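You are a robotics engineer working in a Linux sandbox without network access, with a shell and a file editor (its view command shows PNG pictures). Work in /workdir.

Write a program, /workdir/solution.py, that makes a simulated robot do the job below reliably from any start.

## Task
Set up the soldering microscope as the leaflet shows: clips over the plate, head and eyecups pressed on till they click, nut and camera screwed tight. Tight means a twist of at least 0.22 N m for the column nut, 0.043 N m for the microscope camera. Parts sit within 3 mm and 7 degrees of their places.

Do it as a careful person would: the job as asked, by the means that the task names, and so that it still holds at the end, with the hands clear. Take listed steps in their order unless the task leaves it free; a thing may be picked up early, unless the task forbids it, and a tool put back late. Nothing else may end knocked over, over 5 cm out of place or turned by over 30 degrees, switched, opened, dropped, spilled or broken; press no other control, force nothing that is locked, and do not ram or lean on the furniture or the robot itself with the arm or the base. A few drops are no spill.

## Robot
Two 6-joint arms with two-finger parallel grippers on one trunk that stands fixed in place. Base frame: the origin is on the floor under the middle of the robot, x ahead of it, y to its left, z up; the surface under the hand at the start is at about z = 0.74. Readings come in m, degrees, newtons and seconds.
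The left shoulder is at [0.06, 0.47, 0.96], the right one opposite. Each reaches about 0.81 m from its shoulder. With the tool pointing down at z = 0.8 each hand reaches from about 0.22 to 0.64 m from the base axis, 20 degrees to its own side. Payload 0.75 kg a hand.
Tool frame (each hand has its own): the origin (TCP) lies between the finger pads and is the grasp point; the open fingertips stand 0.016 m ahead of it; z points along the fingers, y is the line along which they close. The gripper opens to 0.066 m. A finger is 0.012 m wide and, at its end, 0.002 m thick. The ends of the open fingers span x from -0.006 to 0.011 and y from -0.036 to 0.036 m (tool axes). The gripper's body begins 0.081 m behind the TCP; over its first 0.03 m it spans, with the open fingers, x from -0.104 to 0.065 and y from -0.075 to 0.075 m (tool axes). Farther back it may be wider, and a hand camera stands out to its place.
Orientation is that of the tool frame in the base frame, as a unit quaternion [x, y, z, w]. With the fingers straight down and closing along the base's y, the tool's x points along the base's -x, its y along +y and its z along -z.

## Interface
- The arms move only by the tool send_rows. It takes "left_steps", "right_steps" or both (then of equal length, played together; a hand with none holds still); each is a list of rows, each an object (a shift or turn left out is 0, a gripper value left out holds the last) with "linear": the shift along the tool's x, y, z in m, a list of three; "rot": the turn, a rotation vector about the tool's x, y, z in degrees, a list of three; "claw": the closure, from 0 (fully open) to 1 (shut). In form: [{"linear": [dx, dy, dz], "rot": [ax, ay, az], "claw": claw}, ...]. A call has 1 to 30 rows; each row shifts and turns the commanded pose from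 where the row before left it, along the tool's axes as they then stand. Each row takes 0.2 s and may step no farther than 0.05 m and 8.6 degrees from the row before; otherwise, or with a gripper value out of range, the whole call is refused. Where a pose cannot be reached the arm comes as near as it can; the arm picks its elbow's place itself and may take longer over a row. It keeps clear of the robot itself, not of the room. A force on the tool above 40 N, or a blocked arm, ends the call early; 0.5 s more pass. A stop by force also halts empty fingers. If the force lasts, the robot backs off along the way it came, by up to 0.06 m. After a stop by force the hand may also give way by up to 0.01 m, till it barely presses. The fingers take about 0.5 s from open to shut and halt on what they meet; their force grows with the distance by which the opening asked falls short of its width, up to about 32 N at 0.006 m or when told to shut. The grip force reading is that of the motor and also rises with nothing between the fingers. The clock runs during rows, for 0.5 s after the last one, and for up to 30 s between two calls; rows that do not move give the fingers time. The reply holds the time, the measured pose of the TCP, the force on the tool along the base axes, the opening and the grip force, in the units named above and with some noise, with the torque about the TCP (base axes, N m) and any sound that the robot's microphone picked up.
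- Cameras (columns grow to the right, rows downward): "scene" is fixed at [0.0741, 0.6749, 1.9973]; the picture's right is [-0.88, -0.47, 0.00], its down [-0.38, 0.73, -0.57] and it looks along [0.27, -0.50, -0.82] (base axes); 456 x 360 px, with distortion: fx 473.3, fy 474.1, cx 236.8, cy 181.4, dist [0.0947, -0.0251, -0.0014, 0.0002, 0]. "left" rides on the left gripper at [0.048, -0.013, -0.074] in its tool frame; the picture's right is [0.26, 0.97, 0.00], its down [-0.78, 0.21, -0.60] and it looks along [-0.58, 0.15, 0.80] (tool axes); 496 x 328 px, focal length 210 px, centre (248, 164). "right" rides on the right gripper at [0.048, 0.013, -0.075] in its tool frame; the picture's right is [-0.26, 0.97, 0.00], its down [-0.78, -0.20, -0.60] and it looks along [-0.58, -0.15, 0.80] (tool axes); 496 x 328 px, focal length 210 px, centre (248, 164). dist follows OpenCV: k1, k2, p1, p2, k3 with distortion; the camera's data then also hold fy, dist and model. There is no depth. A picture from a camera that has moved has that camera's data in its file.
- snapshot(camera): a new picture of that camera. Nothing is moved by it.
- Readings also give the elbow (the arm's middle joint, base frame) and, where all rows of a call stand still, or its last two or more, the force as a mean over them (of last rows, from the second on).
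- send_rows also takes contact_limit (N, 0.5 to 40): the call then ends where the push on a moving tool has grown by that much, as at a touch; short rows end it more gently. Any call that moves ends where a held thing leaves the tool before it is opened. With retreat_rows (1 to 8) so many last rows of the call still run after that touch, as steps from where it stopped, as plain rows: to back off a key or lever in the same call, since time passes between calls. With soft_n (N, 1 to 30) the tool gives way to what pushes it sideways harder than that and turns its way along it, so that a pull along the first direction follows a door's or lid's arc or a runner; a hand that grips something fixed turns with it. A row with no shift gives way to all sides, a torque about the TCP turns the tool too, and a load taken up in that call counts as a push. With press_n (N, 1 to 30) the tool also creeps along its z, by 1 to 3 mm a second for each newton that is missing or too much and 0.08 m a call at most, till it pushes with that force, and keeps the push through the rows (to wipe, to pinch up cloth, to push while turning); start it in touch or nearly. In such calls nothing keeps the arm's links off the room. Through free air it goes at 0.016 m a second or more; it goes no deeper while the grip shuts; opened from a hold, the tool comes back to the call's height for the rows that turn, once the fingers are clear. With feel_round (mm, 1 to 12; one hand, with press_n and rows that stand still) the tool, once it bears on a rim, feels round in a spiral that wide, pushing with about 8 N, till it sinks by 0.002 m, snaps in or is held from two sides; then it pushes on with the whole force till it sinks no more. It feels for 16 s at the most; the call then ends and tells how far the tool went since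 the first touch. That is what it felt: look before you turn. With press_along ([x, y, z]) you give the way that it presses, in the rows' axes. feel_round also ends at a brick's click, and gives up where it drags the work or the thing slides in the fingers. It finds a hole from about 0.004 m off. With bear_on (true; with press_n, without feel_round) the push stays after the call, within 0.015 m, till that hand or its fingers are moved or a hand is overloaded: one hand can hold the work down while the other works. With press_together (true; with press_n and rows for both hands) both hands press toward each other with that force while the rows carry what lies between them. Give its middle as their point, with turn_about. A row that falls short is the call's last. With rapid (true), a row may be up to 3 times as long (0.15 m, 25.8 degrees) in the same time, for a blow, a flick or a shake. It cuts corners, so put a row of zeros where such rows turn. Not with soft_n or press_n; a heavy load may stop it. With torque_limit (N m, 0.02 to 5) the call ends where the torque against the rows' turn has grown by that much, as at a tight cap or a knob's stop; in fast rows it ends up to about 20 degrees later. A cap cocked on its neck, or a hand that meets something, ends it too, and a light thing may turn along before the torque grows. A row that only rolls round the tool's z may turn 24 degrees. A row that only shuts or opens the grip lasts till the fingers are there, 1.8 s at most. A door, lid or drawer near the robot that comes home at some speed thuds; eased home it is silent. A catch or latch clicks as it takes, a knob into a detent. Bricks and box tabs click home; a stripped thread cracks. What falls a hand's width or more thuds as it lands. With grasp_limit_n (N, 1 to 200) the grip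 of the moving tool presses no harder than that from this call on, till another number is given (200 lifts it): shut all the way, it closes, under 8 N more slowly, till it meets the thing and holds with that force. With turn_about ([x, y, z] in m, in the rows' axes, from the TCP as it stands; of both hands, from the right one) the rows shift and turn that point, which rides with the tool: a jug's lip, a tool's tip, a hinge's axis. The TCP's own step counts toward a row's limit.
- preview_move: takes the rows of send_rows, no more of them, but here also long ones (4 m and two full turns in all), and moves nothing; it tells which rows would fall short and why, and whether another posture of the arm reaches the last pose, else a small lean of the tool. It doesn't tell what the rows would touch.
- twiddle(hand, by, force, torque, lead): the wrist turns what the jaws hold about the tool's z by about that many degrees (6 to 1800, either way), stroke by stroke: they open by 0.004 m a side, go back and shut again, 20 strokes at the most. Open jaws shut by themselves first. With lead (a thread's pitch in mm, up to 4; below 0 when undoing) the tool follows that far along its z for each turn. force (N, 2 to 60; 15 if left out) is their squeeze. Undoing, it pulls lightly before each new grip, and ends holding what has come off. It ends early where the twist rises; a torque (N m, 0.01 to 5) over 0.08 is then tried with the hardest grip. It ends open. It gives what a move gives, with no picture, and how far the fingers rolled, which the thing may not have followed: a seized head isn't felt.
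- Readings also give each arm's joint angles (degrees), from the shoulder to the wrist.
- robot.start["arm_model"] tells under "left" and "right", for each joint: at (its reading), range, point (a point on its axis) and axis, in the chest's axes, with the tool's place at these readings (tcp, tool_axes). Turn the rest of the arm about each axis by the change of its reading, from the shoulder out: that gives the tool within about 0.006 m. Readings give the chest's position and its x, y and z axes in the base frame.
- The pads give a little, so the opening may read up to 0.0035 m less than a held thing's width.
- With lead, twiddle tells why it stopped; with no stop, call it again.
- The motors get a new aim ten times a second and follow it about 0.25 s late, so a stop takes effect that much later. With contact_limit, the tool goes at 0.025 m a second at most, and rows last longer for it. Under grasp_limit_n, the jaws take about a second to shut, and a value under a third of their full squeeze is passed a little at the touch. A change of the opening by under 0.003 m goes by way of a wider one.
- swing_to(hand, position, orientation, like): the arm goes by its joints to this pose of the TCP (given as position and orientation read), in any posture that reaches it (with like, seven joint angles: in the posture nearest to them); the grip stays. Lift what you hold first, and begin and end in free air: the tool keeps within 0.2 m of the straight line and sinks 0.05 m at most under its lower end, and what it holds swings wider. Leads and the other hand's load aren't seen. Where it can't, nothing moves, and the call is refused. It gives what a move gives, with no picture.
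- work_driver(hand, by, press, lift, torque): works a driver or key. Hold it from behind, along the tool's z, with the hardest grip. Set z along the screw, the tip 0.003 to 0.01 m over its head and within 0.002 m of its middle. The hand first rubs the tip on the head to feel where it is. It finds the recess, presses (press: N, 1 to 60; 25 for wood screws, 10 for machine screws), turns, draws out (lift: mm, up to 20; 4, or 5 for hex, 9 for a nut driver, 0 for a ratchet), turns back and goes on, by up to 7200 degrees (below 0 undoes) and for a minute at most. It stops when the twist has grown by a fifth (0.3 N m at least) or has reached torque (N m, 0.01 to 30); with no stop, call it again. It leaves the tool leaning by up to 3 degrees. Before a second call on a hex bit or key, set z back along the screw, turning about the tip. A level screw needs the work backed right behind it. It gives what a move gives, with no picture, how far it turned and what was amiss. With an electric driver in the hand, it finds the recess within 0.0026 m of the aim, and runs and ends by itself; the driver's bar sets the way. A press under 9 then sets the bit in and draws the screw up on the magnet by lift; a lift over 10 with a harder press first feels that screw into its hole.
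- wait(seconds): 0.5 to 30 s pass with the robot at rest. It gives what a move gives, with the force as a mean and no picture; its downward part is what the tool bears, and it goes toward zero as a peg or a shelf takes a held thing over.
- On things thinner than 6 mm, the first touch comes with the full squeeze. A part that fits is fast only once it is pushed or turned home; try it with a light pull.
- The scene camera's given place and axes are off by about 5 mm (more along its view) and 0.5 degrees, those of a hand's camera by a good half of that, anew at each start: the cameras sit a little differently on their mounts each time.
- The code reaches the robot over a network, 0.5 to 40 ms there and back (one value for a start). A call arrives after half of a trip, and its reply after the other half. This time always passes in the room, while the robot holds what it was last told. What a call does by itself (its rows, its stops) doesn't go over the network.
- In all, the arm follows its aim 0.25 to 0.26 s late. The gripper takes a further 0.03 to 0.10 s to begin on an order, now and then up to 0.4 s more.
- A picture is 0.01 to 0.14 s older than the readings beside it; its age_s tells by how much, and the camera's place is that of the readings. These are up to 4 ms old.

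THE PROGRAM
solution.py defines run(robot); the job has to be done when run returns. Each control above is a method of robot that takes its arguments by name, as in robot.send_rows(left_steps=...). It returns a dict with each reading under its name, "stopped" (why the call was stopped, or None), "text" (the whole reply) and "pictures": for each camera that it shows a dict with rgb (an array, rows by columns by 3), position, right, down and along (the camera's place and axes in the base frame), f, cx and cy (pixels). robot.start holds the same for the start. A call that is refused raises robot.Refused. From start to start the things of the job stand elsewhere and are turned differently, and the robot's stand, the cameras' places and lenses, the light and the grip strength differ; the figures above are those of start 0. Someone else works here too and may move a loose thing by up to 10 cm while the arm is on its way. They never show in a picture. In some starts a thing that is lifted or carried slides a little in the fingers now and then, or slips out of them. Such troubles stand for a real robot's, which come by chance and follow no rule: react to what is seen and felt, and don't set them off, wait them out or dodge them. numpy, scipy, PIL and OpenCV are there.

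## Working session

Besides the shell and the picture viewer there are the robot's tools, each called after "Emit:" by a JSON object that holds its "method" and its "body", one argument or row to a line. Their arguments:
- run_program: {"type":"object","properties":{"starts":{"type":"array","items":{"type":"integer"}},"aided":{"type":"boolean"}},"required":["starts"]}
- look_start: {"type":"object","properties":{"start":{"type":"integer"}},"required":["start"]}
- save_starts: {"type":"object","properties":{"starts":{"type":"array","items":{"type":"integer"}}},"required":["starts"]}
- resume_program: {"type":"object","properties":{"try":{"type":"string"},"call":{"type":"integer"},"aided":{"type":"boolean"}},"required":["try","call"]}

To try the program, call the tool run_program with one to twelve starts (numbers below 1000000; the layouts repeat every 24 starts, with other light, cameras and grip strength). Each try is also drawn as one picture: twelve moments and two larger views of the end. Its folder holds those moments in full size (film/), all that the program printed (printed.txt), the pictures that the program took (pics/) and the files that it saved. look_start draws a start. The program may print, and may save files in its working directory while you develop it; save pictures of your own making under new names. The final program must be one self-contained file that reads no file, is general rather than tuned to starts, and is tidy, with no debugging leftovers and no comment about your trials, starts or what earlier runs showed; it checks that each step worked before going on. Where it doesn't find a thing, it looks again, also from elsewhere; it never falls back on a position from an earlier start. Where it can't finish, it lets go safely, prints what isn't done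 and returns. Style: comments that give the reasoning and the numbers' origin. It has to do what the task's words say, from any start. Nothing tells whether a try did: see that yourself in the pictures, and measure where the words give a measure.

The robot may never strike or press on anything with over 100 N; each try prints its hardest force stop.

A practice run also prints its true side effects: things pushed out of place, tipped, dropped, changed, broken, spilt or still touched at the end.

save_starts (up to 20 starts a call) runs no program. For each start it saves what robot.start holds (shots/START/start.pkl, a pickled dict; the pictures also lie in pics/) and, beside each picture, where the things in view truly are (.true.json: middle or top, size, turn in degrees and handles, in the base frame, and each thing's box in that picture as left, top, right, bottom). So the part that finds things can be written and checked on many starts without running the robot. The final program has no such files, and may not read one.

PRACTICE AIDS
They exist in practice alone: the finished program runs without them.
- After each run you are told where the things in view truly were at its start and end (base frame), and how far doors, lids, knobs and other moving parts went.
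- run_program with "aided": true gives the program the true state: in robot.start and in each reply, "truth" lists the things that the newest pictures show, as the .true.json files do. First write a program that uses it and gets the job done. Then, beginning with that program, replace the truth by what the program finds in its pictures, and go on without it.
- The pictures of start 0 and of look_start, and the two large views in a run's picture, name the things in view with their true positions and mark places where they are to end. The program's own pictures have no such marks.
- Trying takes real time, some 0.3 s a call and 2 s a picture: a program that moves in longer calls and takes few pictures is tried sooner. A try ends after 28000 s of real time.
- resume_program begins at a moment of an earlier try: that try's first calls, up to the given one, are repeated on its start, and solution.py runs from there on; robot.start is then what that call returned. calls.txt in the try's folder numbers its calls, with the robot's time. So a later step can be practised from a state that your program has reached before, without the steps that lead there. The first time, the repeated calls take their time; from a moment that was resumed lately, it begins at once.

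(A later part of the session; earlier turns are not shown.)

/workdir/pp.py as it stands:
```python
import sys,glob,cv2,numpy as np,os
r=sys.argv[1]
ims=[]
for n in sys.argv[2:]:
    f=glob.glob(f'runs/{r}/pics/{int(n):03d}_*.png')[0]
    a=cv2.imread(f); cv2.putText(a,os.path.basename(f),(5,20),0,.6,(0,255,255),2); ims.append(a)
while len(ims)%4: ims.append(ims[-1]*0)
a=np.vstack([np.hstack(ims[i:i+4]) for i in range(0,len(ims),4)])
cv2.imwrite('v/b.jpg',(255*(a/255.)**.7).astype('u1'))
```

View /workdir/v/b.jpg

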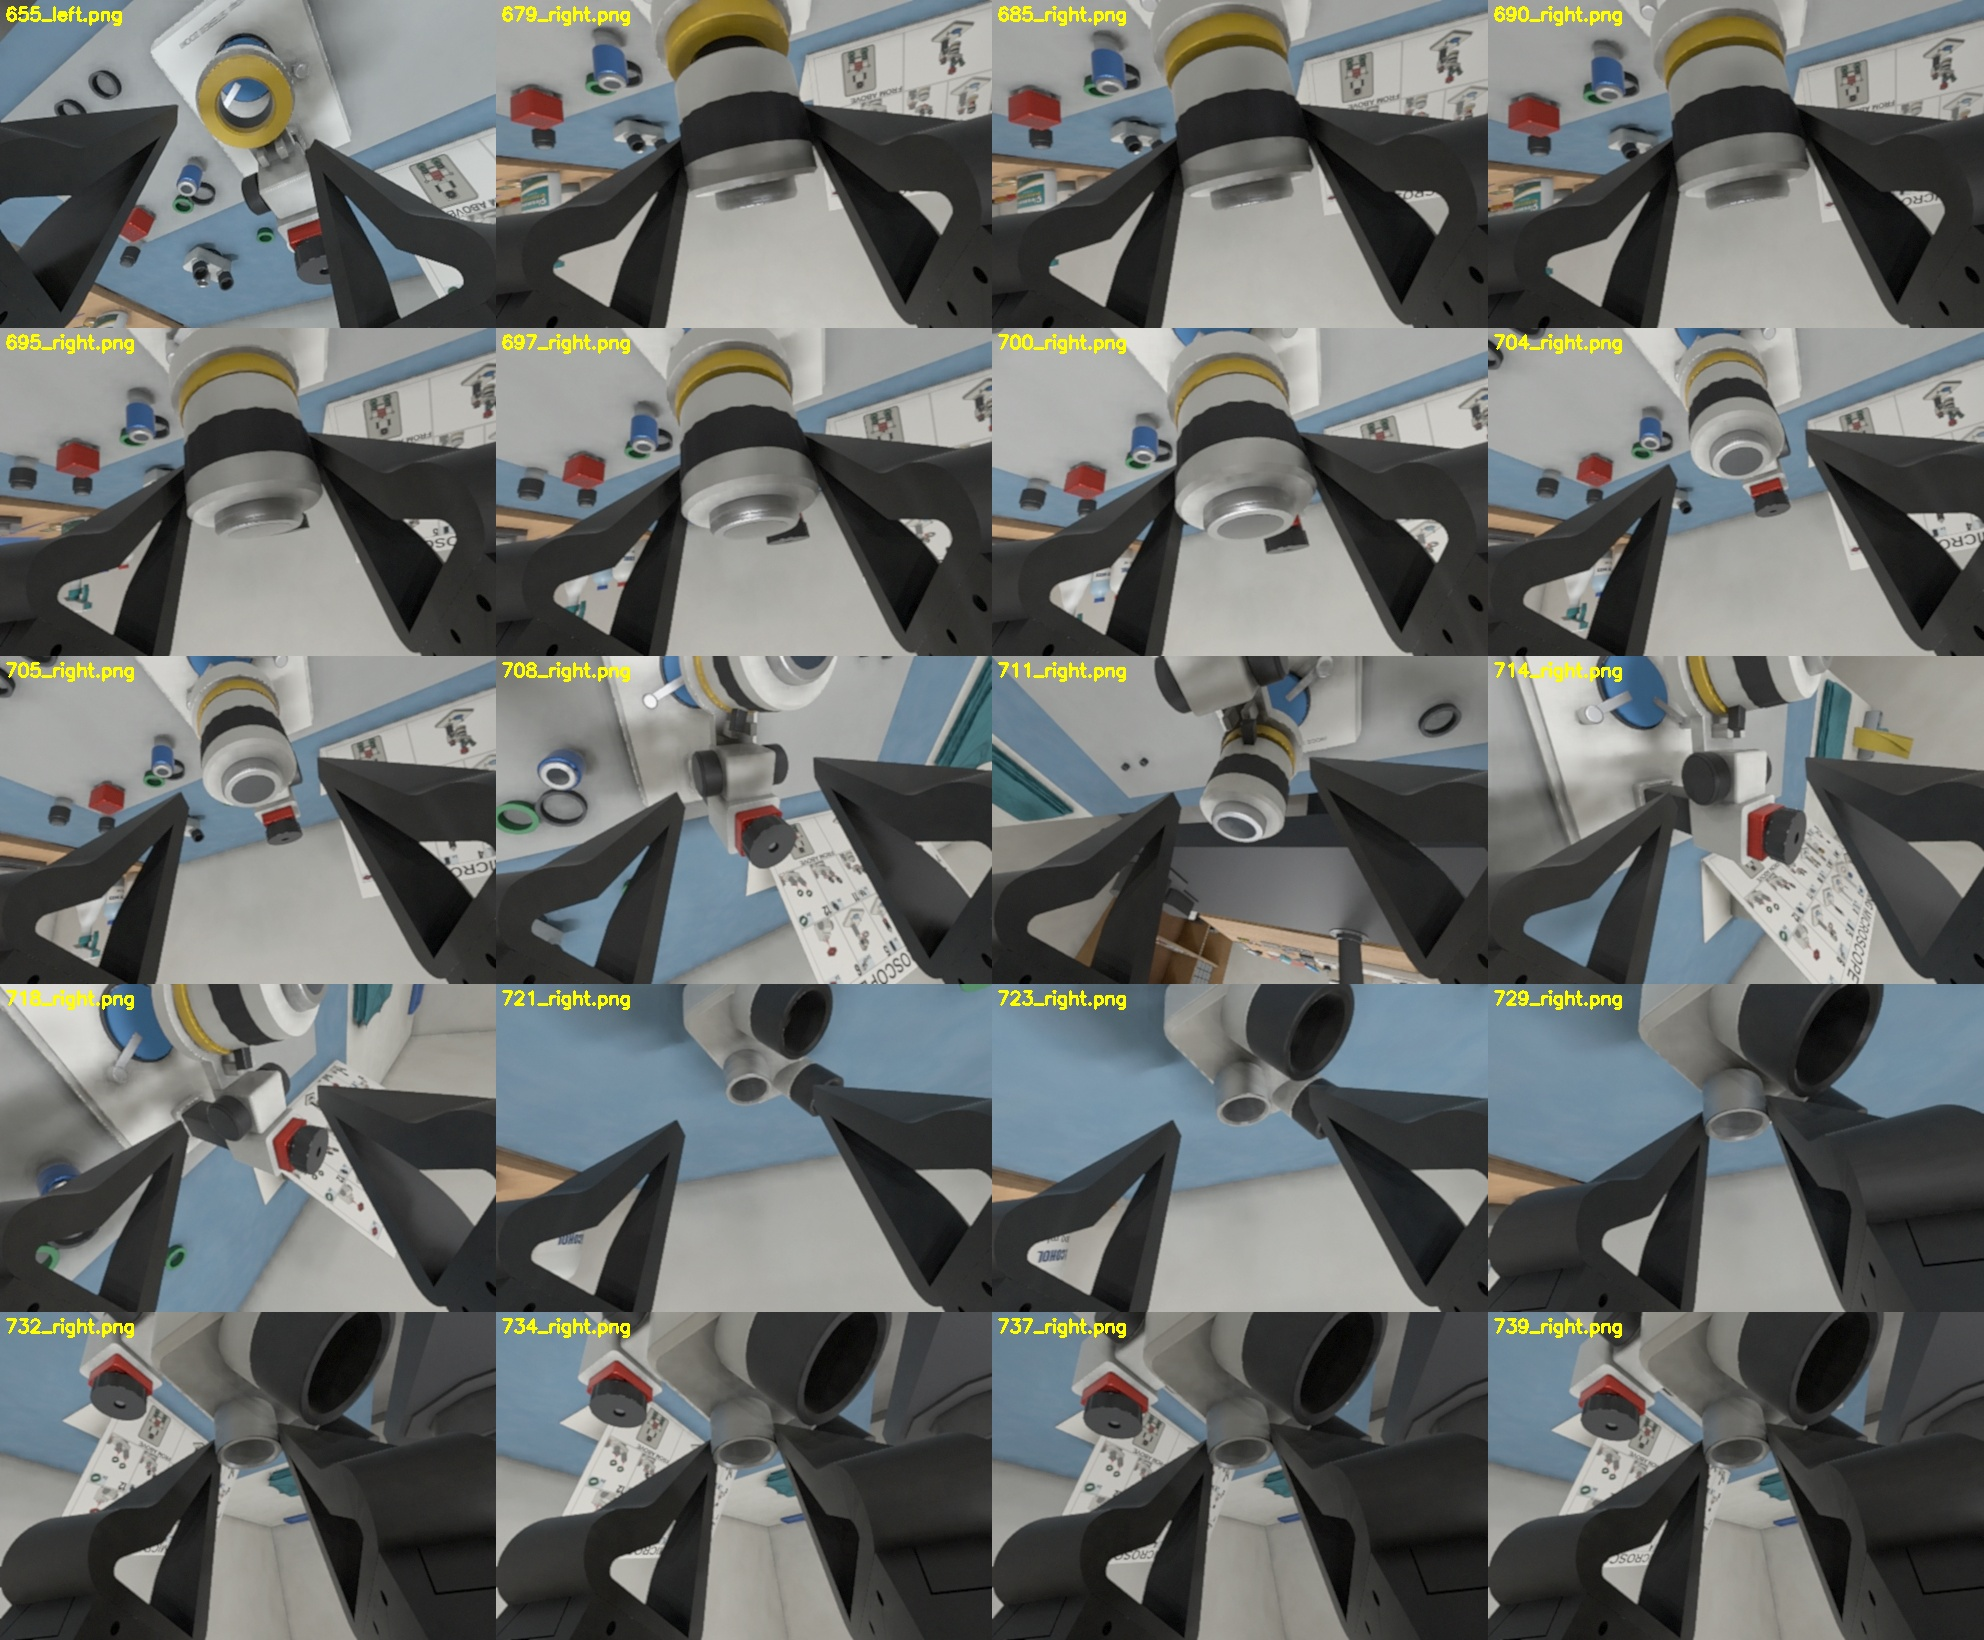

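```bash
cd /workdir && ls runs/070_start177/pics | grep png | sort -n | awk -F_ '$1>985 && $1<1200{printf "%s ",$1}'; python pp.py 070_start177 748 769 786 812 841 843 847 851 854 856 861 863 866 871 874 882 887 913 939 989
```

```text
987 989 993 995 998 1002 1006 1008 1010 1015 1017 1020 1025 1028 1030 1036 1039 1041 1045 1047 1049 1051 1054 1056 1058 1060 1063 1065 1067 1069 1072 1074 1076 1078 1081 1083 1085 1087 1089 1092 1095 1098 1100 1104 1108 1110 1112 1114 1119 1122 1127 1130 1132 1138 1141 1143 1146 1148 1150 1153 1156 1158 1160 1162 1165 1167 1169 1171 1174 1176 1178 1180 1183 1185 1187 1198 
```

View /workdir/v/b.jpg

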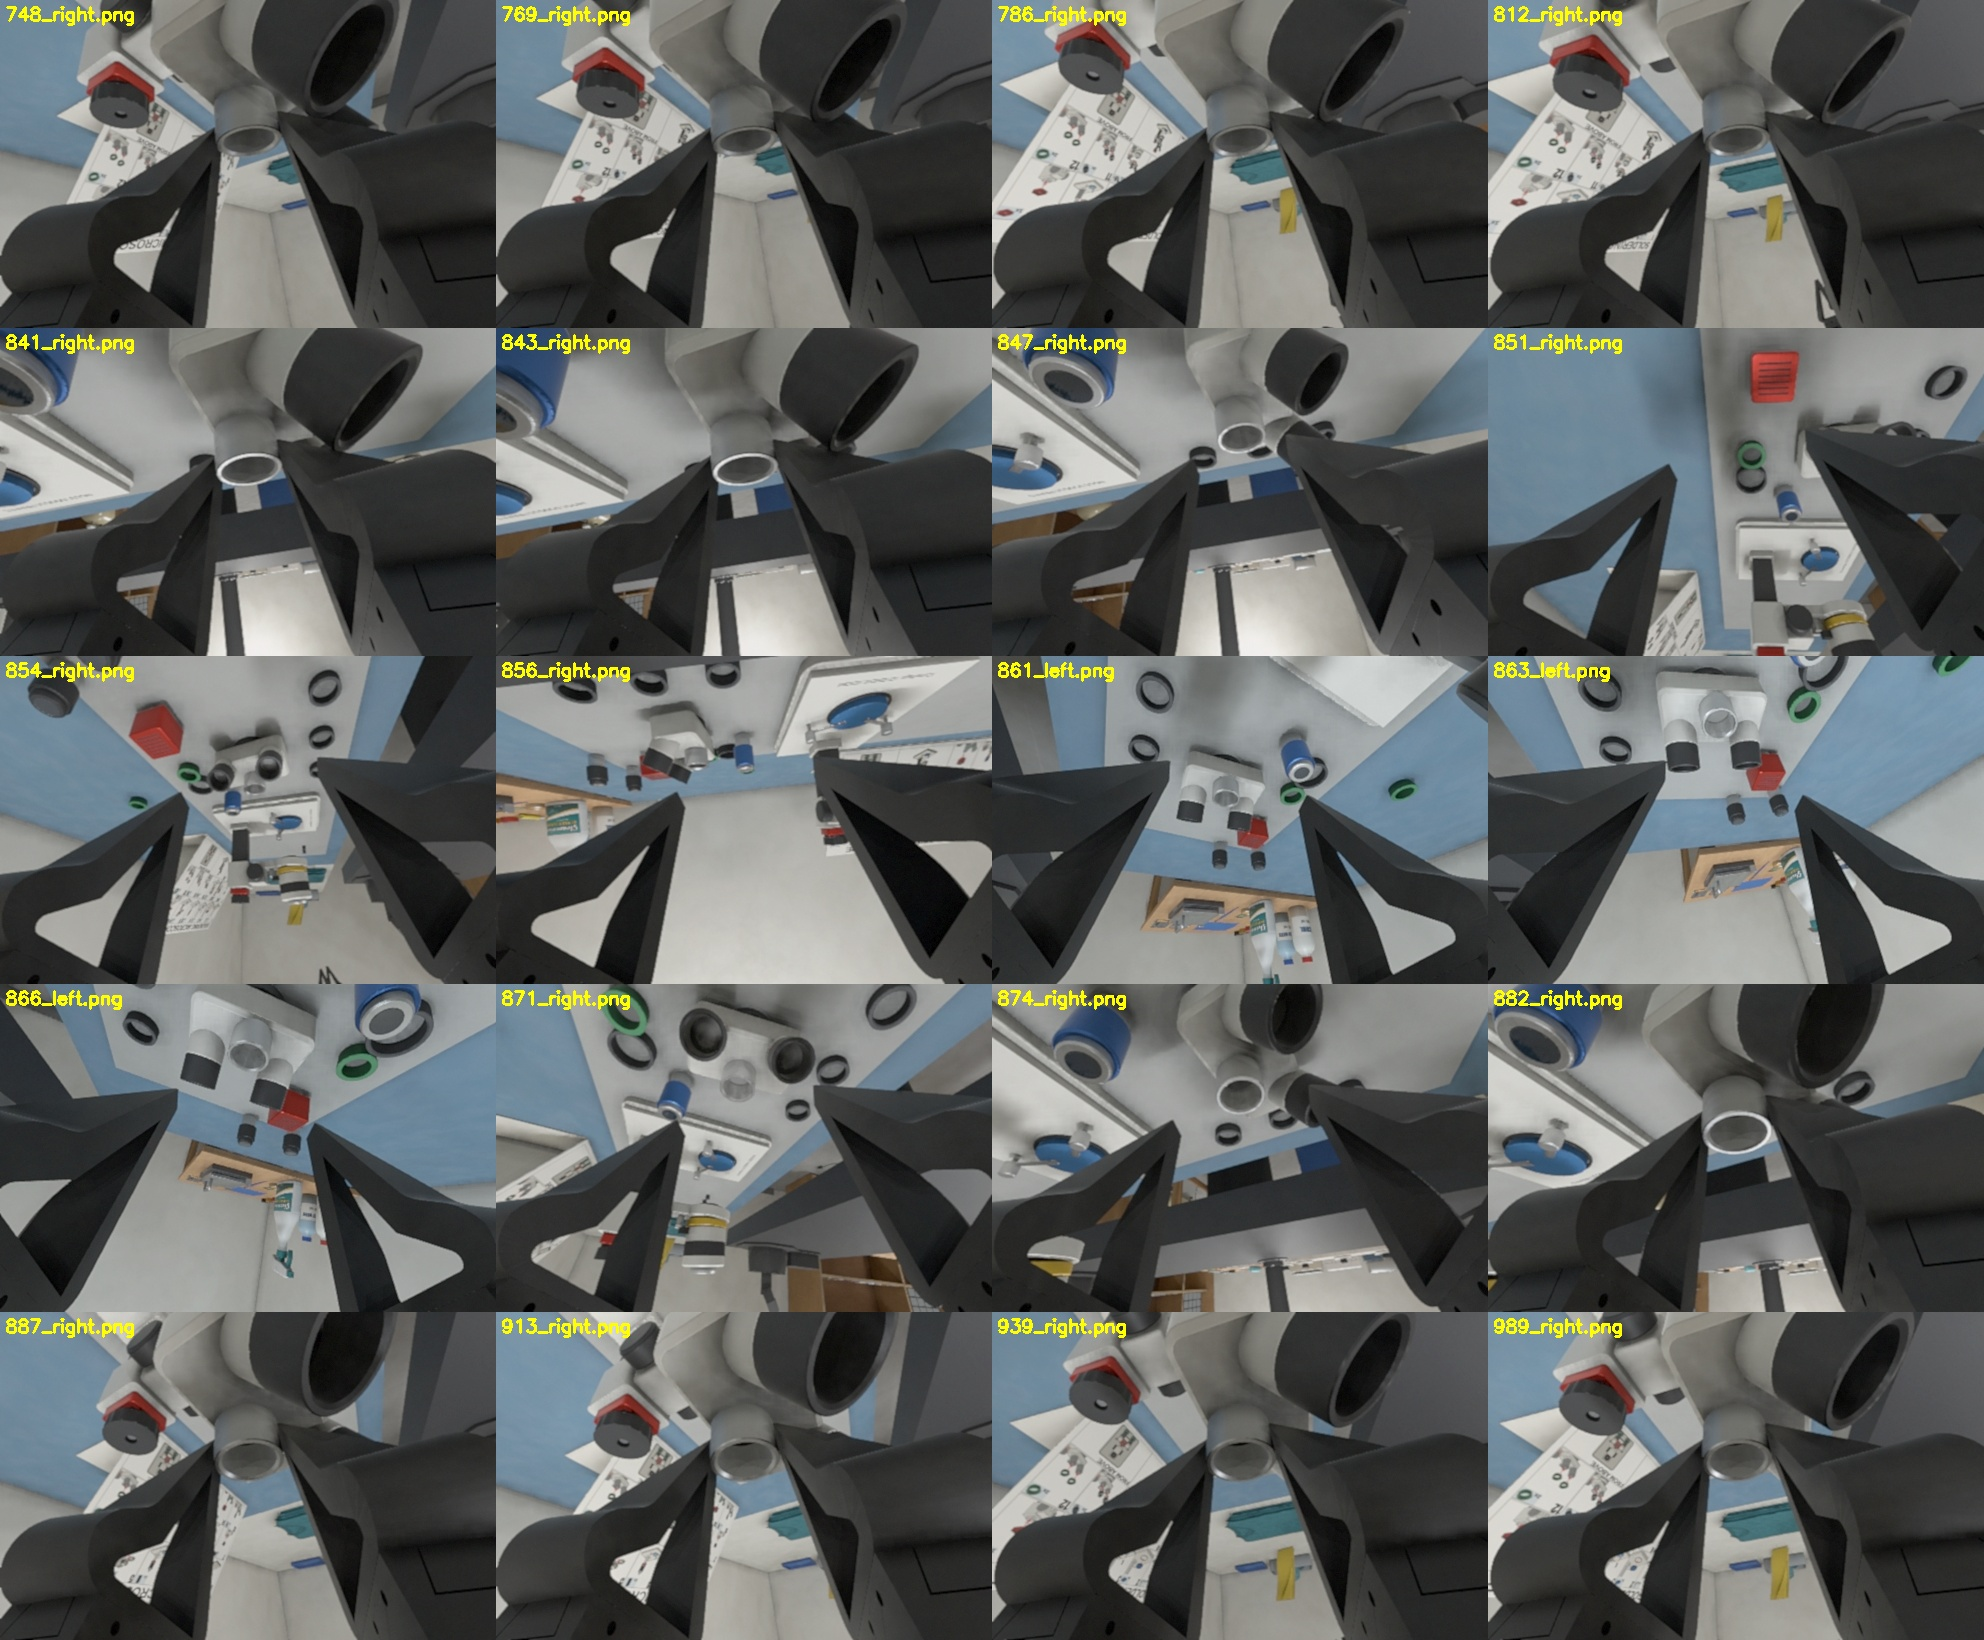

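```bash
cd /workdir && cat > t98.py <<'E'
import cv2,numpy as np,glob
def c(r,n,x,y,w=70):
    a=cv2.imread(glob.glob(f'runs/{r}/pics/{n:03d}_*.png')[0])
    a=cv2.copyMakeBorder(a,100,100,100,100,0)[y+100-w:y+100+w,x+100-w:x+100+w]
    a=cv2.resize(a,(480,480),interpolation=cv2.INTER_CUBIC); cv2.putText(a,str(n),(5,20),0,.7,(0,255,255),2); return a
r='070_start177'
ims=[c(r,704,250,60),c(r,708,245,55),c(r,711,255,75),c(r,714,240,55),c(r,718,230,60),c(r,851,290,290,45),c(r,854,280,220,45),c(r,871,205,245,50)]
a=np.vstack([np.hstack(ims[:4]),np.hstack(ims[4:])]); cv2.imwrite('v/a.jpg',(255*(a/255.)**.7).astype('u1'))
E
python t98.py; python pp.py 070_start177 1002 1006 1008 1010 1015 1017 1020 1025 1104 1108 1110 1112 1114 1119 1122 1127 1187 1198; ls runs/070_start177/pics | grep png | sort -n | awk -F_ '$1>1197 && $1<1260{printf "%s ",$1}'; cat x3.py; cat go.sh; cat off.py | head -50; sed -n 25,33p src/d_shapes.py
```

```text
1198 1202 1206 1208 1215 1218 1220 1224 1228 1232 1234 1240 1243 1245 1250 1254 1258 def run(robot):
    job=begin(robot,RESUME)
    try:
        if not RESUME:
            job.survey(); say('survey',len(job.scene.parts)); checkpoint(job,'survey')
        if len(STEPS) and STEPS[0]==0:
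            for p in job.scene.parts[:]: job.pursue(p,fetching,6)
            checkpoint(job,'fetched')
        for _ in range(24):
            L=[job.kit[k] for k in STEPS if not job.kit[k].done]
            if not L: break
            p=L[0]; job.pursue(p,next_move,30)
            if not p.done: say('GIVEN UP',p.name); break
            flush_images(); checkpoint(job,p.name)
        job.leave()
    except Exception: say(traceback.format_exc()[-400:])
    flush_images(); report(job); say('END',[p.name for p in job.kit if not p.done],f"real {time.time()-DBG['t0']:.0f}s cpu {time.process_time():.0f}s")
#!/bin/bash
# go.sh driver.py 'RESUME expr' 'STEPS expr'
./build.sh dbg_common.py dbg.py $1 && printf "\nRESUME=$2\nSTEPS=$3\n" >> solution.py
from lib import *
import pickle,glob
_d=open('/workdir/dbg.py').read(); exec(_d[_d.index('def restore'):_d.index('def start_no')])
Job.kit=property(lambda s:s.scene.kit)
def load_ck(f):
    S=pickle.load(open(f,'rb'))
    class R: start=None
    return restore(R,S)
def obs(run):
    f=open(glob.glob(f'/workdir/runs/{run}_*')[0]+'/obs.pkl','rb'); O=[]
    while True:
        try: O.append(pickle.load(f))
        except EOFError: return O
def first_ck(run): return sorted(glob.glob(f'/workdir/runs/{run}/ck_*.pkl'),key=lambda s:int(s.split('_')[-1][:-4]))[0]
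def survey_views(run):
    f=first_ck(run); job=load_ck(f); n=int(f.split('_')[-1][:-4]); V=[]
    for p in sorted(glob.glob(f'/workdir/runs/{run}/pics/*.json')):
        k,side=os.path.basename(p)[:-5].split('_')
        if side=='scene' or not 0<int(k)<=n+1: continue
        d=json.load(open(p)); d['rgb']=cv2.imread(p[:-4]+'png')[...,::-1]; v=View(d); a=[a for a in job.scene.arms if a.side==side][0]
        v.arm=a; v.q=a.chain.solve_all(v.T@inv(a.cal.given))[0]; v.near=[Thing(finger_shape(.066),inv(a.cal.mount),'fingers')]; a.expect(v); v.info=None; V.append(v)
    return job,V
            block(12, 16, 0, 13.35, WHITE, at(-66)), tube(24.2, 33.1, 0, 13.4, WHITE, at(-105), 1.5),
            *[block(4.2, 2.5, 10, 29.3, WHITE, at(-67.6, y)) for y in (7.3, -7.3)])
COLLAR = Shape(sleeve(11.6, 17.1, 12.2, RED, 3.6, 0.8, 1.5))
NUT = Shape(lathe([(4.1, 0, BLACK), (16.7, 0, BLACK), (16.7, 3, BLACK), (18.6, 3, BLACK), (18.6, 16.7, BLACK),
                   (4.1, 16.7, BLACK), (4.1, 0, BLACK)]))
LIGHT = Shape(tube(17.9, 23.6, 0, 20, BLACK), tube(17.9, 29.4, 20, 28.8, YELLOW, lead=1.5))
BARREL = (rod(17, 0, 35, BLACK), rod(28.2, 34.2, 80.4, WHITE, bevel=1), rod(28.5, 51.6, 69.6, BLACK),
          lathe([(0, 78, STEEL), (17.4, 78, STEEL), (17.4, 88.6, STEEL), (16.4, 89.6, STEEL), (12.9, 89.6, GLASS), (0, 89.6, GLASS)]))
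KEY = block(8, 3.7, 34.5, 43.2, BLACK, at(32.6))
```

View /workdir/v/a.jpg

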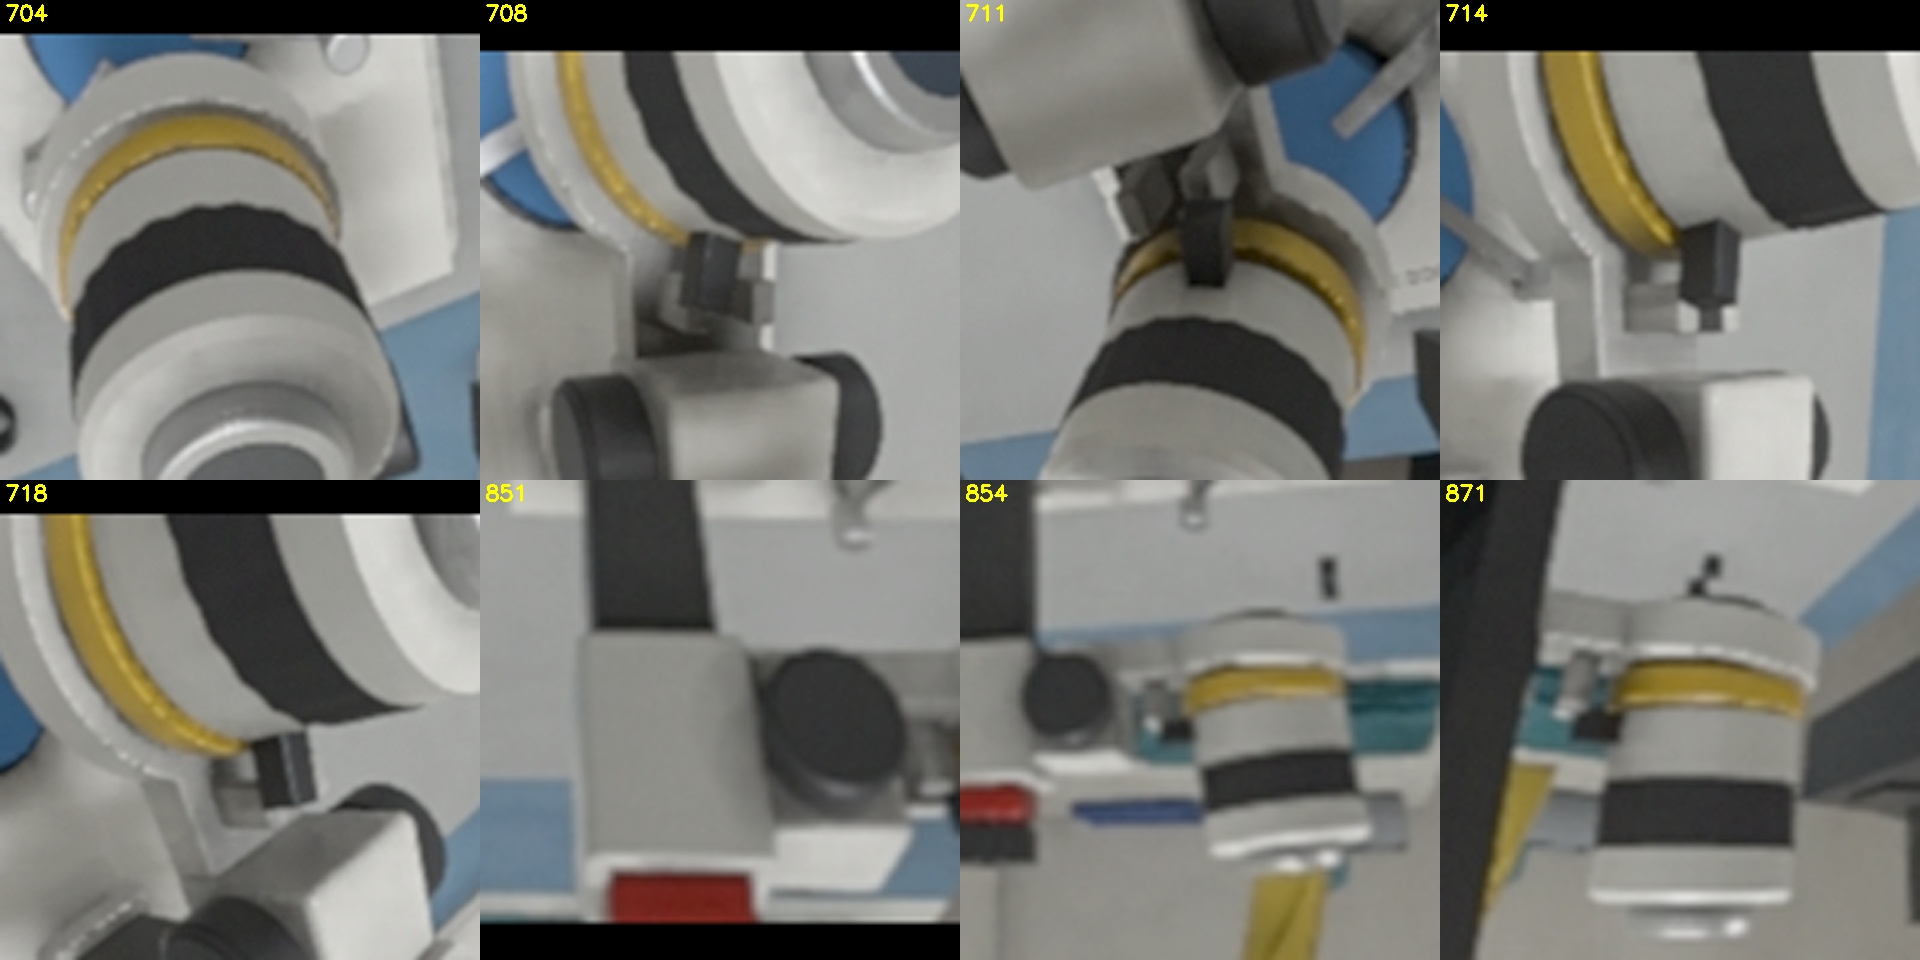

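View /workdir/v/b.jpg

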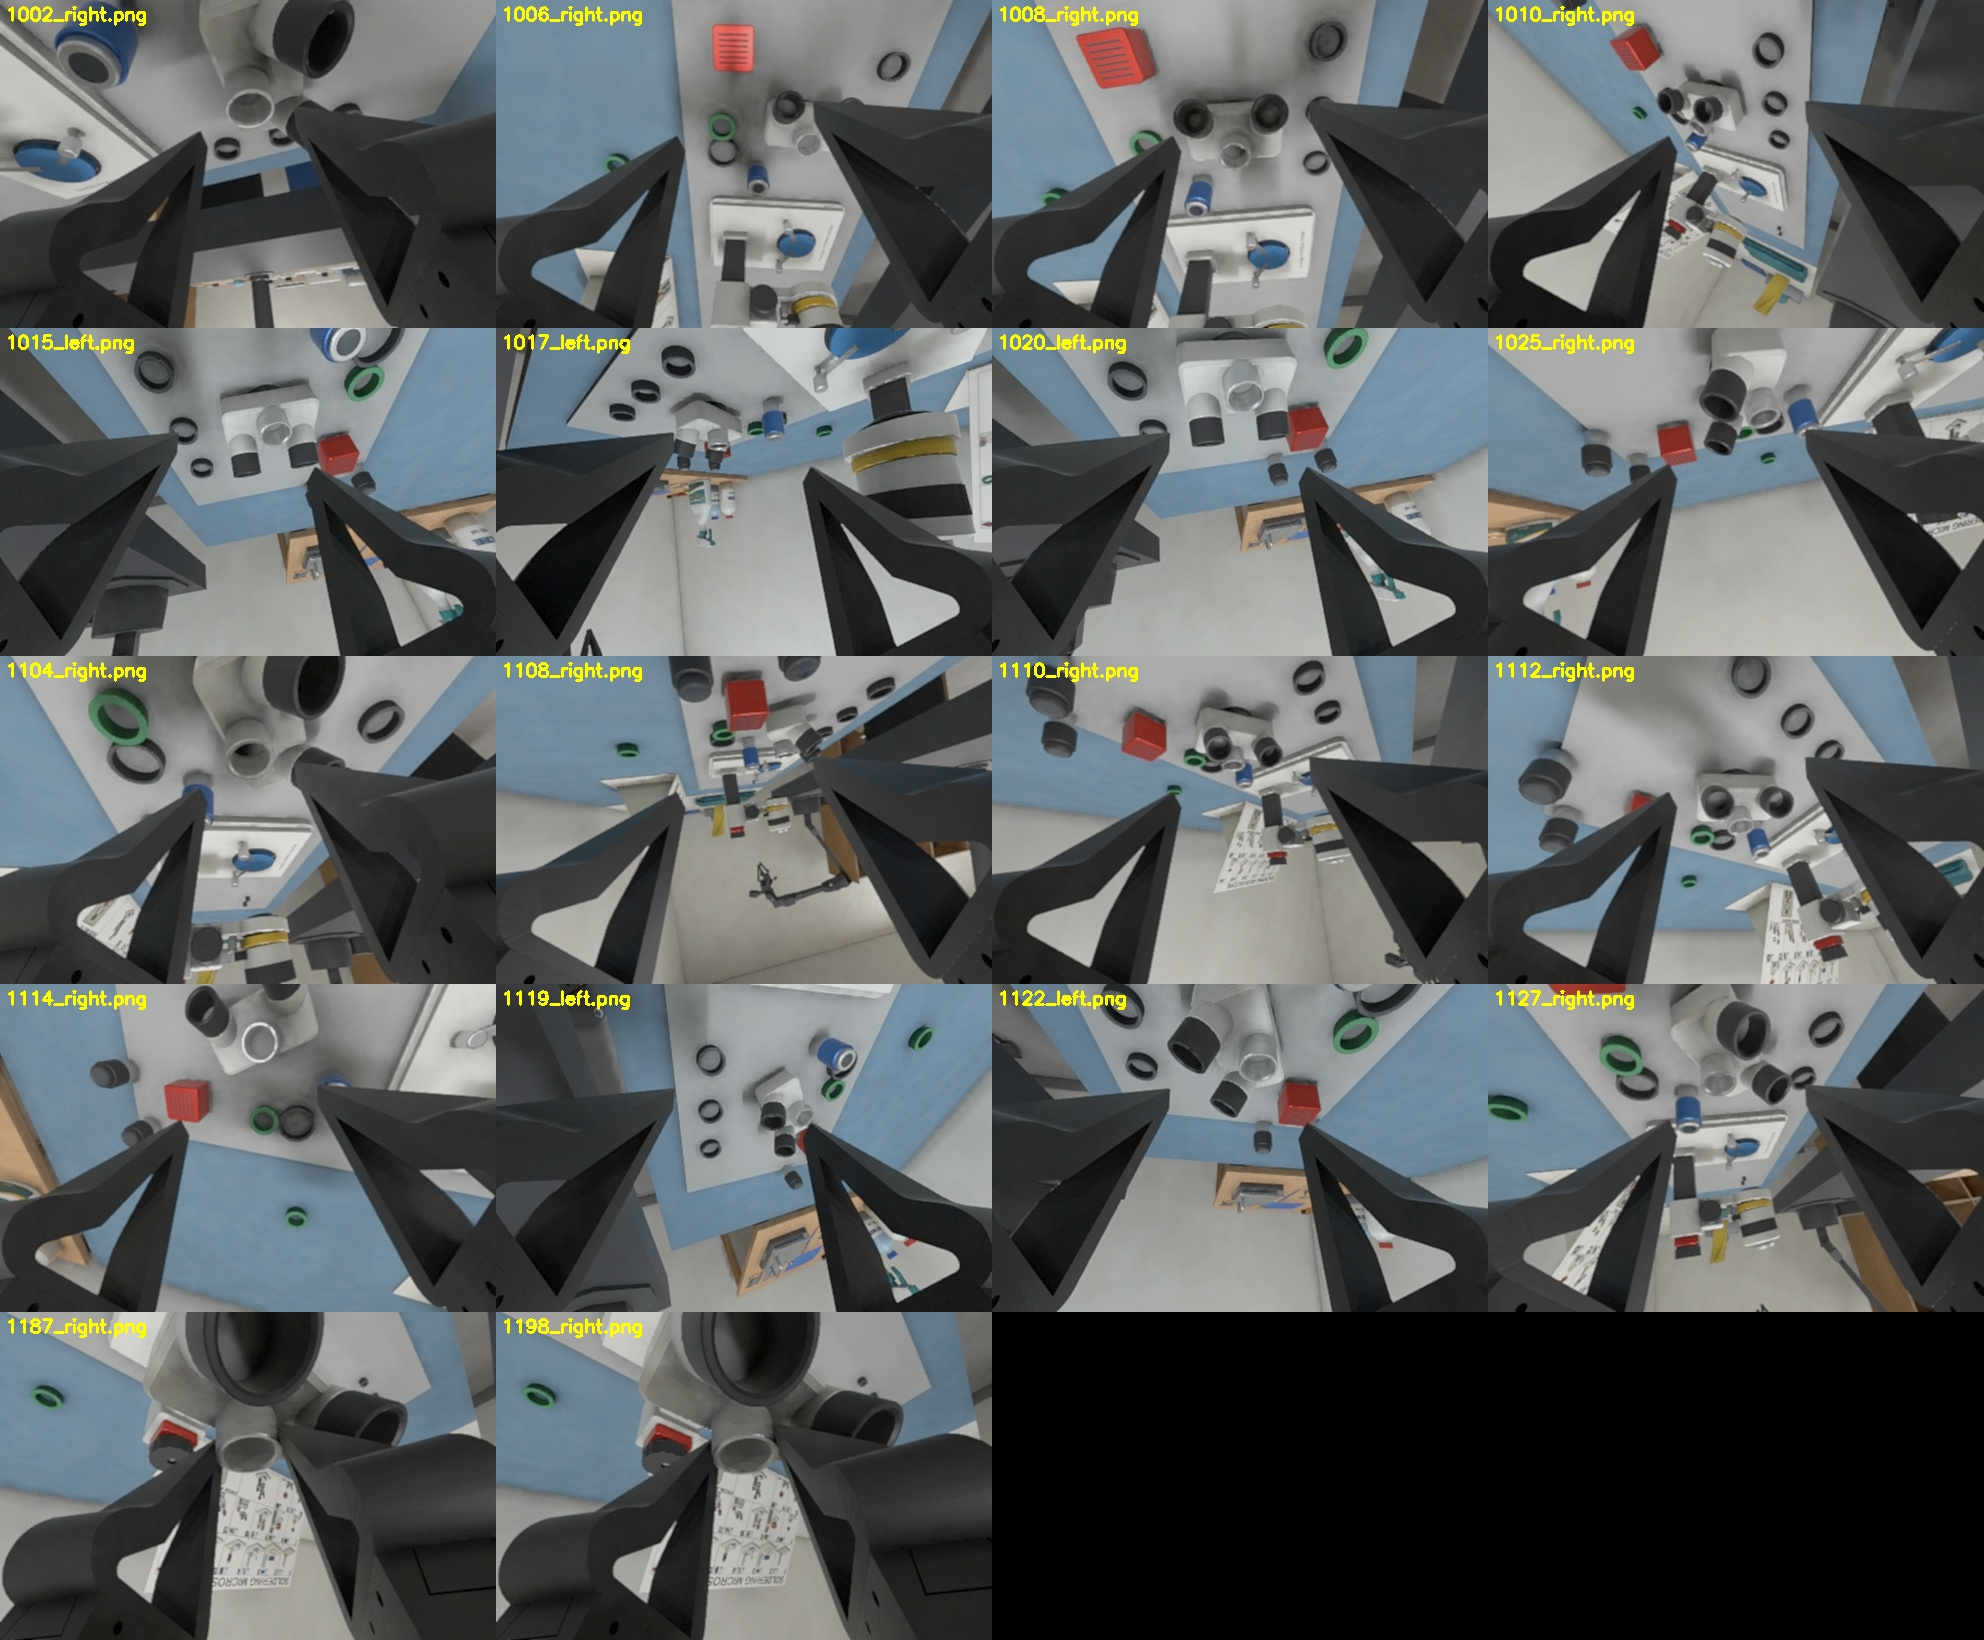

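```bash
cd /workdir; grep -n "obs.pkl" -B8 -A6 dbg.py | cut -c1-260; ls runs/06*/ck_zoom* runs/05*/ck_zoom* | tail -40; grep -n "^def fit" -A48 src/e_vision.py; grep -n "^class View" -A28 src/e_vision.py; grep -n "def expect" -A14 src/g_arm.py; grep -n "def look" -A16 src/g_arm.py; grep -n "^def tour" -A25 src/h_survey.py; grep -n "^def information" -A10 src/*.py; nproc
```

```text
58-def observe(arm,loose,earlier=(),slid=1.0,reaches=(5,3,2)):
59-    b={t:t.T.copy() for t in loose}; h=None if arm.held is None else arm.hold.copy()
60-    v,f=_observe(arm,loose,earlier,slid,reaches); q=arm.cal.tool(arm.q)
61-    s=f'look local {mmdeg(difference(arm.local@q,q))} stand {mmdeg(difference(arm.scene.stand.T,arm.scene.board.T))[[0,1,5]]} {f[arm.scene.stand][0]:.2f}'
62-    for t in loose: s+=f' | {t.name} {f[t][0]:.2f}/{f[t][1]} d{mmdeg(difference(t.T,b[t]))} {vs_truth(t)}'
63-    if h is not None: P=pose(None,arm.grasp.pinch); s+=f' | held {f[arm.held][0]:.2f}/{f[arm.held][1]} d{mmdeg(difference(arm.hold@P,h@P))} {vs_truth(arm.held)}'
64-    log(s); sc=arm.scene; K=DBG['job'].kit
65-    pickle.dump(dict(n=DBG['robot'].n,rgb=v.rgb,f=v.f,centre=v.centre,T=v.T,info=v.info,prior=v.prior,mount=arm.cal.mount,opening=arm.opening,board=sc.board.T,stand=sc.stand.T,parts=[(p.T,p in sc.parts,p.mounted) for p in K],
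66:        held=None if arm.held is None else K.index(arm.held),hold=arm.hold,loose=[K.index(t) for t in loose if t in K],truth=DBG['robot'].truth),open('obs.pkl','ab'))
67-    im=draw(v,[t for t in sc.things if t is not arm.held],list(loose)+v.near[1:]+sc.marks,2)[:520,130:860].copy(); cv2.putText(im,str(DBG['robot'].n),(5,25),0,.8,(0,255,255),2); DBG['ims'].append(im)
68-    if len(DBG['ims'])>=9: flush_images()
69-    return v,f
70-_line=Arm.line
71-def line(self,T,step=15*MM,free=True):
72-    a=self.tool(); _line(self,T,step,free); log(f'  line {np.linalg.norm(T[:3,3]-a[:3,3])/MM:.0f} miss',mmdeg(difference(self.tool(),T)),'F',np.array(self.reply[self.side+'_wrist_force']))
204:def fit(views, things, loose, marks=(), reaches=(6, 3, 2)):
205-    """Moves the things in `loose` (thing: information on its present pose; bases first) and each camera
206-    that has `info` until the edges of `loose` and `marks` lie on the pictures' edges.
207-    Returns for each of those things the share of its edge points found and their number."""
208-    wanted = list(loose) + [t for t in marks if t not in loose]
209-    unknowns = list(loose) + [v for v in views if v.info is not None]
210-    priors = [(t.T.copy(), loose[t]) for t in loose] + [(v.prior, v.info) for v in unknowns[len(loose):]]
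211-    count = 6 * len(unknowns)
212-    if not views:
213-        return {thing: (0.0, 0) for thing in wanted}
214-    for reach in reaches:
215-        blocks = []
216-        for view in views:
217-            outline = Outline(view, things, wanted)
218-            offsets, credit = outline.search(view, reach)
219-            slopes, J = outline.slopes(view), np.zeros((len(offsets), count))
220-            for k, thing in enumerate(wanted):
221-                own, riding = outline.owner == k, thing in view.near
222-                frame = np.eye(4) if riding else view.T
223-                g, X = slopes[own] @ frame[:3, :3].T, apply(frame, outline.points[own])
224-                mover = thing
225-                while mover not in loose and mover.base is not None:
226-                    mover = mover.base
227-                if mover in loose:
228-                    j = 6 * unknowns.index(mover)
229-                    J[own, j:j + 6] = np.c_[g, np.cross(X - mover.T[:3, 3], g)]
230-                if view.info is not None and not riding:
231-                    j = 6 * unknowns.index(view)
232-                    J[own, j:j + 6] = -np.c_[g, np.cross(X - view.T[:3, 3], g)]
233-            blocks.append((J, offsets, credit, np.where(outline.sure, 1.0, 0.4), outline.owner))
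234-        J, offsets, credit, trust, owner = (np.concatenate(part) for part in zip(*blocks))
235-        held, pull, step = np.zeros((count, count)), np.zeros(count), np.zeros(count)
236-        for k, (unknown, (T, info)) in enumerate(zip(unknowns, priors)):
237-            held[6 * k:6 * k + 6, 6 * k:6 * k + 6] = info
238-            pull[6 * k:6 * k + 6] = info @ difference(T, unknown.T)
239-        # Each point is shared among its candidate edges and "no edge"; the sharing narrows step by step.
240-        for sigma in np.geomspace(reach / 2, max(0.5, reach / 6), 7) if count else ():
241-            like = credit * np.exp(-0.5 * ((offsets - (J @ step)[:, None]) / sigma) ** 2)
242-            total = like.sum(1) + 1e-9
243-            weight = trust * total / (total + 0.25) / EDGE_SIGMA ** 2
244-            aim = (like * offsets).sum(1) / total
245-            step = np.linalg.solve(J.T @ (J * weight[:, None]) + held, J.T @ (weight * aim) + pull)
246-        for unknown, T in [(unknown, twist(unknown.T, own)) for unknown, own in zip(unknowns, step.reshape(-1, 6))]:
247-            unknown.T = T
248-    found = (np.minimum(2 * credit, 1) * (np.abs(offsets - (J @ step)[:, None]) < 0.9)).max(1)
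249-    if count:
250-        spread_of = np.linalg.inv(J.T @ (J * weight[:, None]) + held)
251-        for k, unknown in enumerate(unknowns):
252-            unknown.covariance = spread_of[6 * k:6 * k + 6, 6 * k:6 * k + 6]
4:class View:
5-    """A picture without distortion and the camera's pose. `near` holds what rides with the
6-    camera (fingers, a held part), at poses in the camera's axes."""
7-
8-    def __init__(self, picture):
9-        self.f = float(picture["f"])
10-        self.centre = np.array([picture["cx"], picture["cy"]], float) - 0.5   # pixel middles at whole numbers
11-        rgb = np.ascontiguousarray(picture["rgb"])
12-        if picture.get("dist") is not None:
13-            K = np.array([[self.f, 0, self.centre[0]], [0, self.f, self.centre[1]], [0, 0, 1]])
14-            lens = K.copy()
15-            lens[1, 1] = picture.get("fy", self.f)
16-            rgb = cv2.undistort(rgb, lens, np.array(picture["dist"], float), None, K)
17-        self.rgb = rgb
18-        self.size = np.array(rgb.shape[1::-1])
19-        axes = np.array([picture["right"], picture["down"], picture["along"]], float).T
20-        self.T = pose(Rotation.from_matrix(axes).as_matrix(), picture["position"])
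21-        self.near, self.prior, self.info = [], self.T.copy(), None
22-
23-    def smooth(self, sigma):
24-        return cv2.GaussianBlur(self.rgb.astype(np.float32), (0, 0), sigma)
25-
26-    def pixels(self, local):
27-        return local[..., :2] / np.maximum(local[..., 2:], 1e-4) * self.f + self.centre
28-
29-    def project(self, points):
30-        return self.pixels(apply(inv(self.T), points))
31-
32-    def rays(self, uv):
159:    def expect(self, view):
160-        """Puts a view's camera where the readings have it."""
161-        view.T = self.cal.tool(view.q) @ self.cal.mount
162-        view.prior, view.info = view.T.copy(), np.linalg.inv(self.cal.doubt(view.q))
163-
164-    # -------- commands
165-
166-    def call(self, method, **arguments):
167-        try:
168-            reply = method(**arguments)
169-        except self.robot.Refused as refusal:
170-            raise NoWay(f"the {self.side} arm refused a move: {refusal}")
171-        self.read(reply)
172-        if reply["stopped"]:
173-            self.command = self.q               # a stop sets the command to the measured pose
152:    def look(self):
153-        view = View(self.robot.snapshot(camera=self.side)["pictures"][self.side])
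154-        view.arm, view.q = self, self.q.copy()
155-        view.near = [Thing(finger_shape(self.opening), inv(self.cal.mount), "fingers")]
156-        self.expect(view)
157-        return view
158-
159-    def expect(self, view):
160-        """Puts a view's camera where the readings have it."""
161-        view.T = self.cal.tool(view.q) @ self.cal.mount
162-        view.prior, view.info = view.T.copy(), np.linalg.inv(self.cal.doubt(view.q))
163-
164-    # -------- commands
165-
166-    def call(self, method, **arguments):
167-        try:
168-            reply = method(**arguments)
126:def tour(scene, planned):
127-    """Takes a picture from each planned posture."""
128-    views = []
129-    for arm in sorted(scene.arms, key=lambda arm: arm.parked):
130-        for k, posture in enumerate(in_turn([q for owner, q in planned if owner is arm], arm.q)):
131-            try:
132-                scene.use(arm).travel(posture, anchored=k == 0)
133-            except NoWay:
134-                continue
135-            views.append(arm.look())
136-            orient(views[-1], scene)
137-    for view in views:
138-        view.arm.expect(view)
139-        view.info = None
140-    return views
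141-
142-
143-def find_trunk(views, scene):
144-    """The scene's axes are those in which the scene camera has placed the board, some 20 mm off the base's.
145-    The arms' feet and then the beam's edges tell where the trunk stands in them."""
146-    scene.trunk.T = pose(None, scene.chest + np.mean([arm.cal.values[:3] for arm in scene.arms], 0))
147-    fit(views, scene.things, {scene.trunk: information(scene.trunk.T, (8, 0.1, 1), (0.01, 0.01, 0.5))}, (), (12, 8, 4, 2))
148-
149-
150-def bench_spots(scene):
151-    spots = apply(scene.board.T, grid(np.arange(*WORK_X, .045)[:-1] + .03, np.arange(*WORK_Y, .045)[:-2] + .05, [0.02]))
src/e_vision.py:191:def information(T, shift_mm, turn_deg, lever=np.zeros(3)):
src/e_vision.py-192-    """Inverse covariance of a pose that is known this well along and about the axes of T;
src/e_vision.py-193-    the shift is that of the point at `lever` from its origin."""
src/e_vision.py-194-    info, link = np.zeros((6, 6)), np.eye(6)
src/e_vision.py-195-    for k, sigma in enumerate((np.ones(3) * shift_mm * MM, np.ones(3) * turn_deg * DEG)):
src/e_vision.py-196-        info[3 * k:3 * k + 3, 3 * k:3 * k + 3] = T[:3, :3] @ np.diag(sigma ** -2.0) @ T[:3, :3].T
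src/e_vision.py-197-    link[:3, 3:] = np.cross(lever, np.eye(3))
src/e_vision.py-198-    return link.T @ info @ link
src/e_vision.py-199-
src/e_vision.py-200-
src/e_vision.py-201-EDGE_SIGMA = 1.2        # px; well above the scatter of 0.3, since neighbouring points err together
2ls: cannot access 'runs/06*/ck_zoom*': No such file or directory
ls: cannot access 'runs/05*/ck_zoom*': No such file or directory
```

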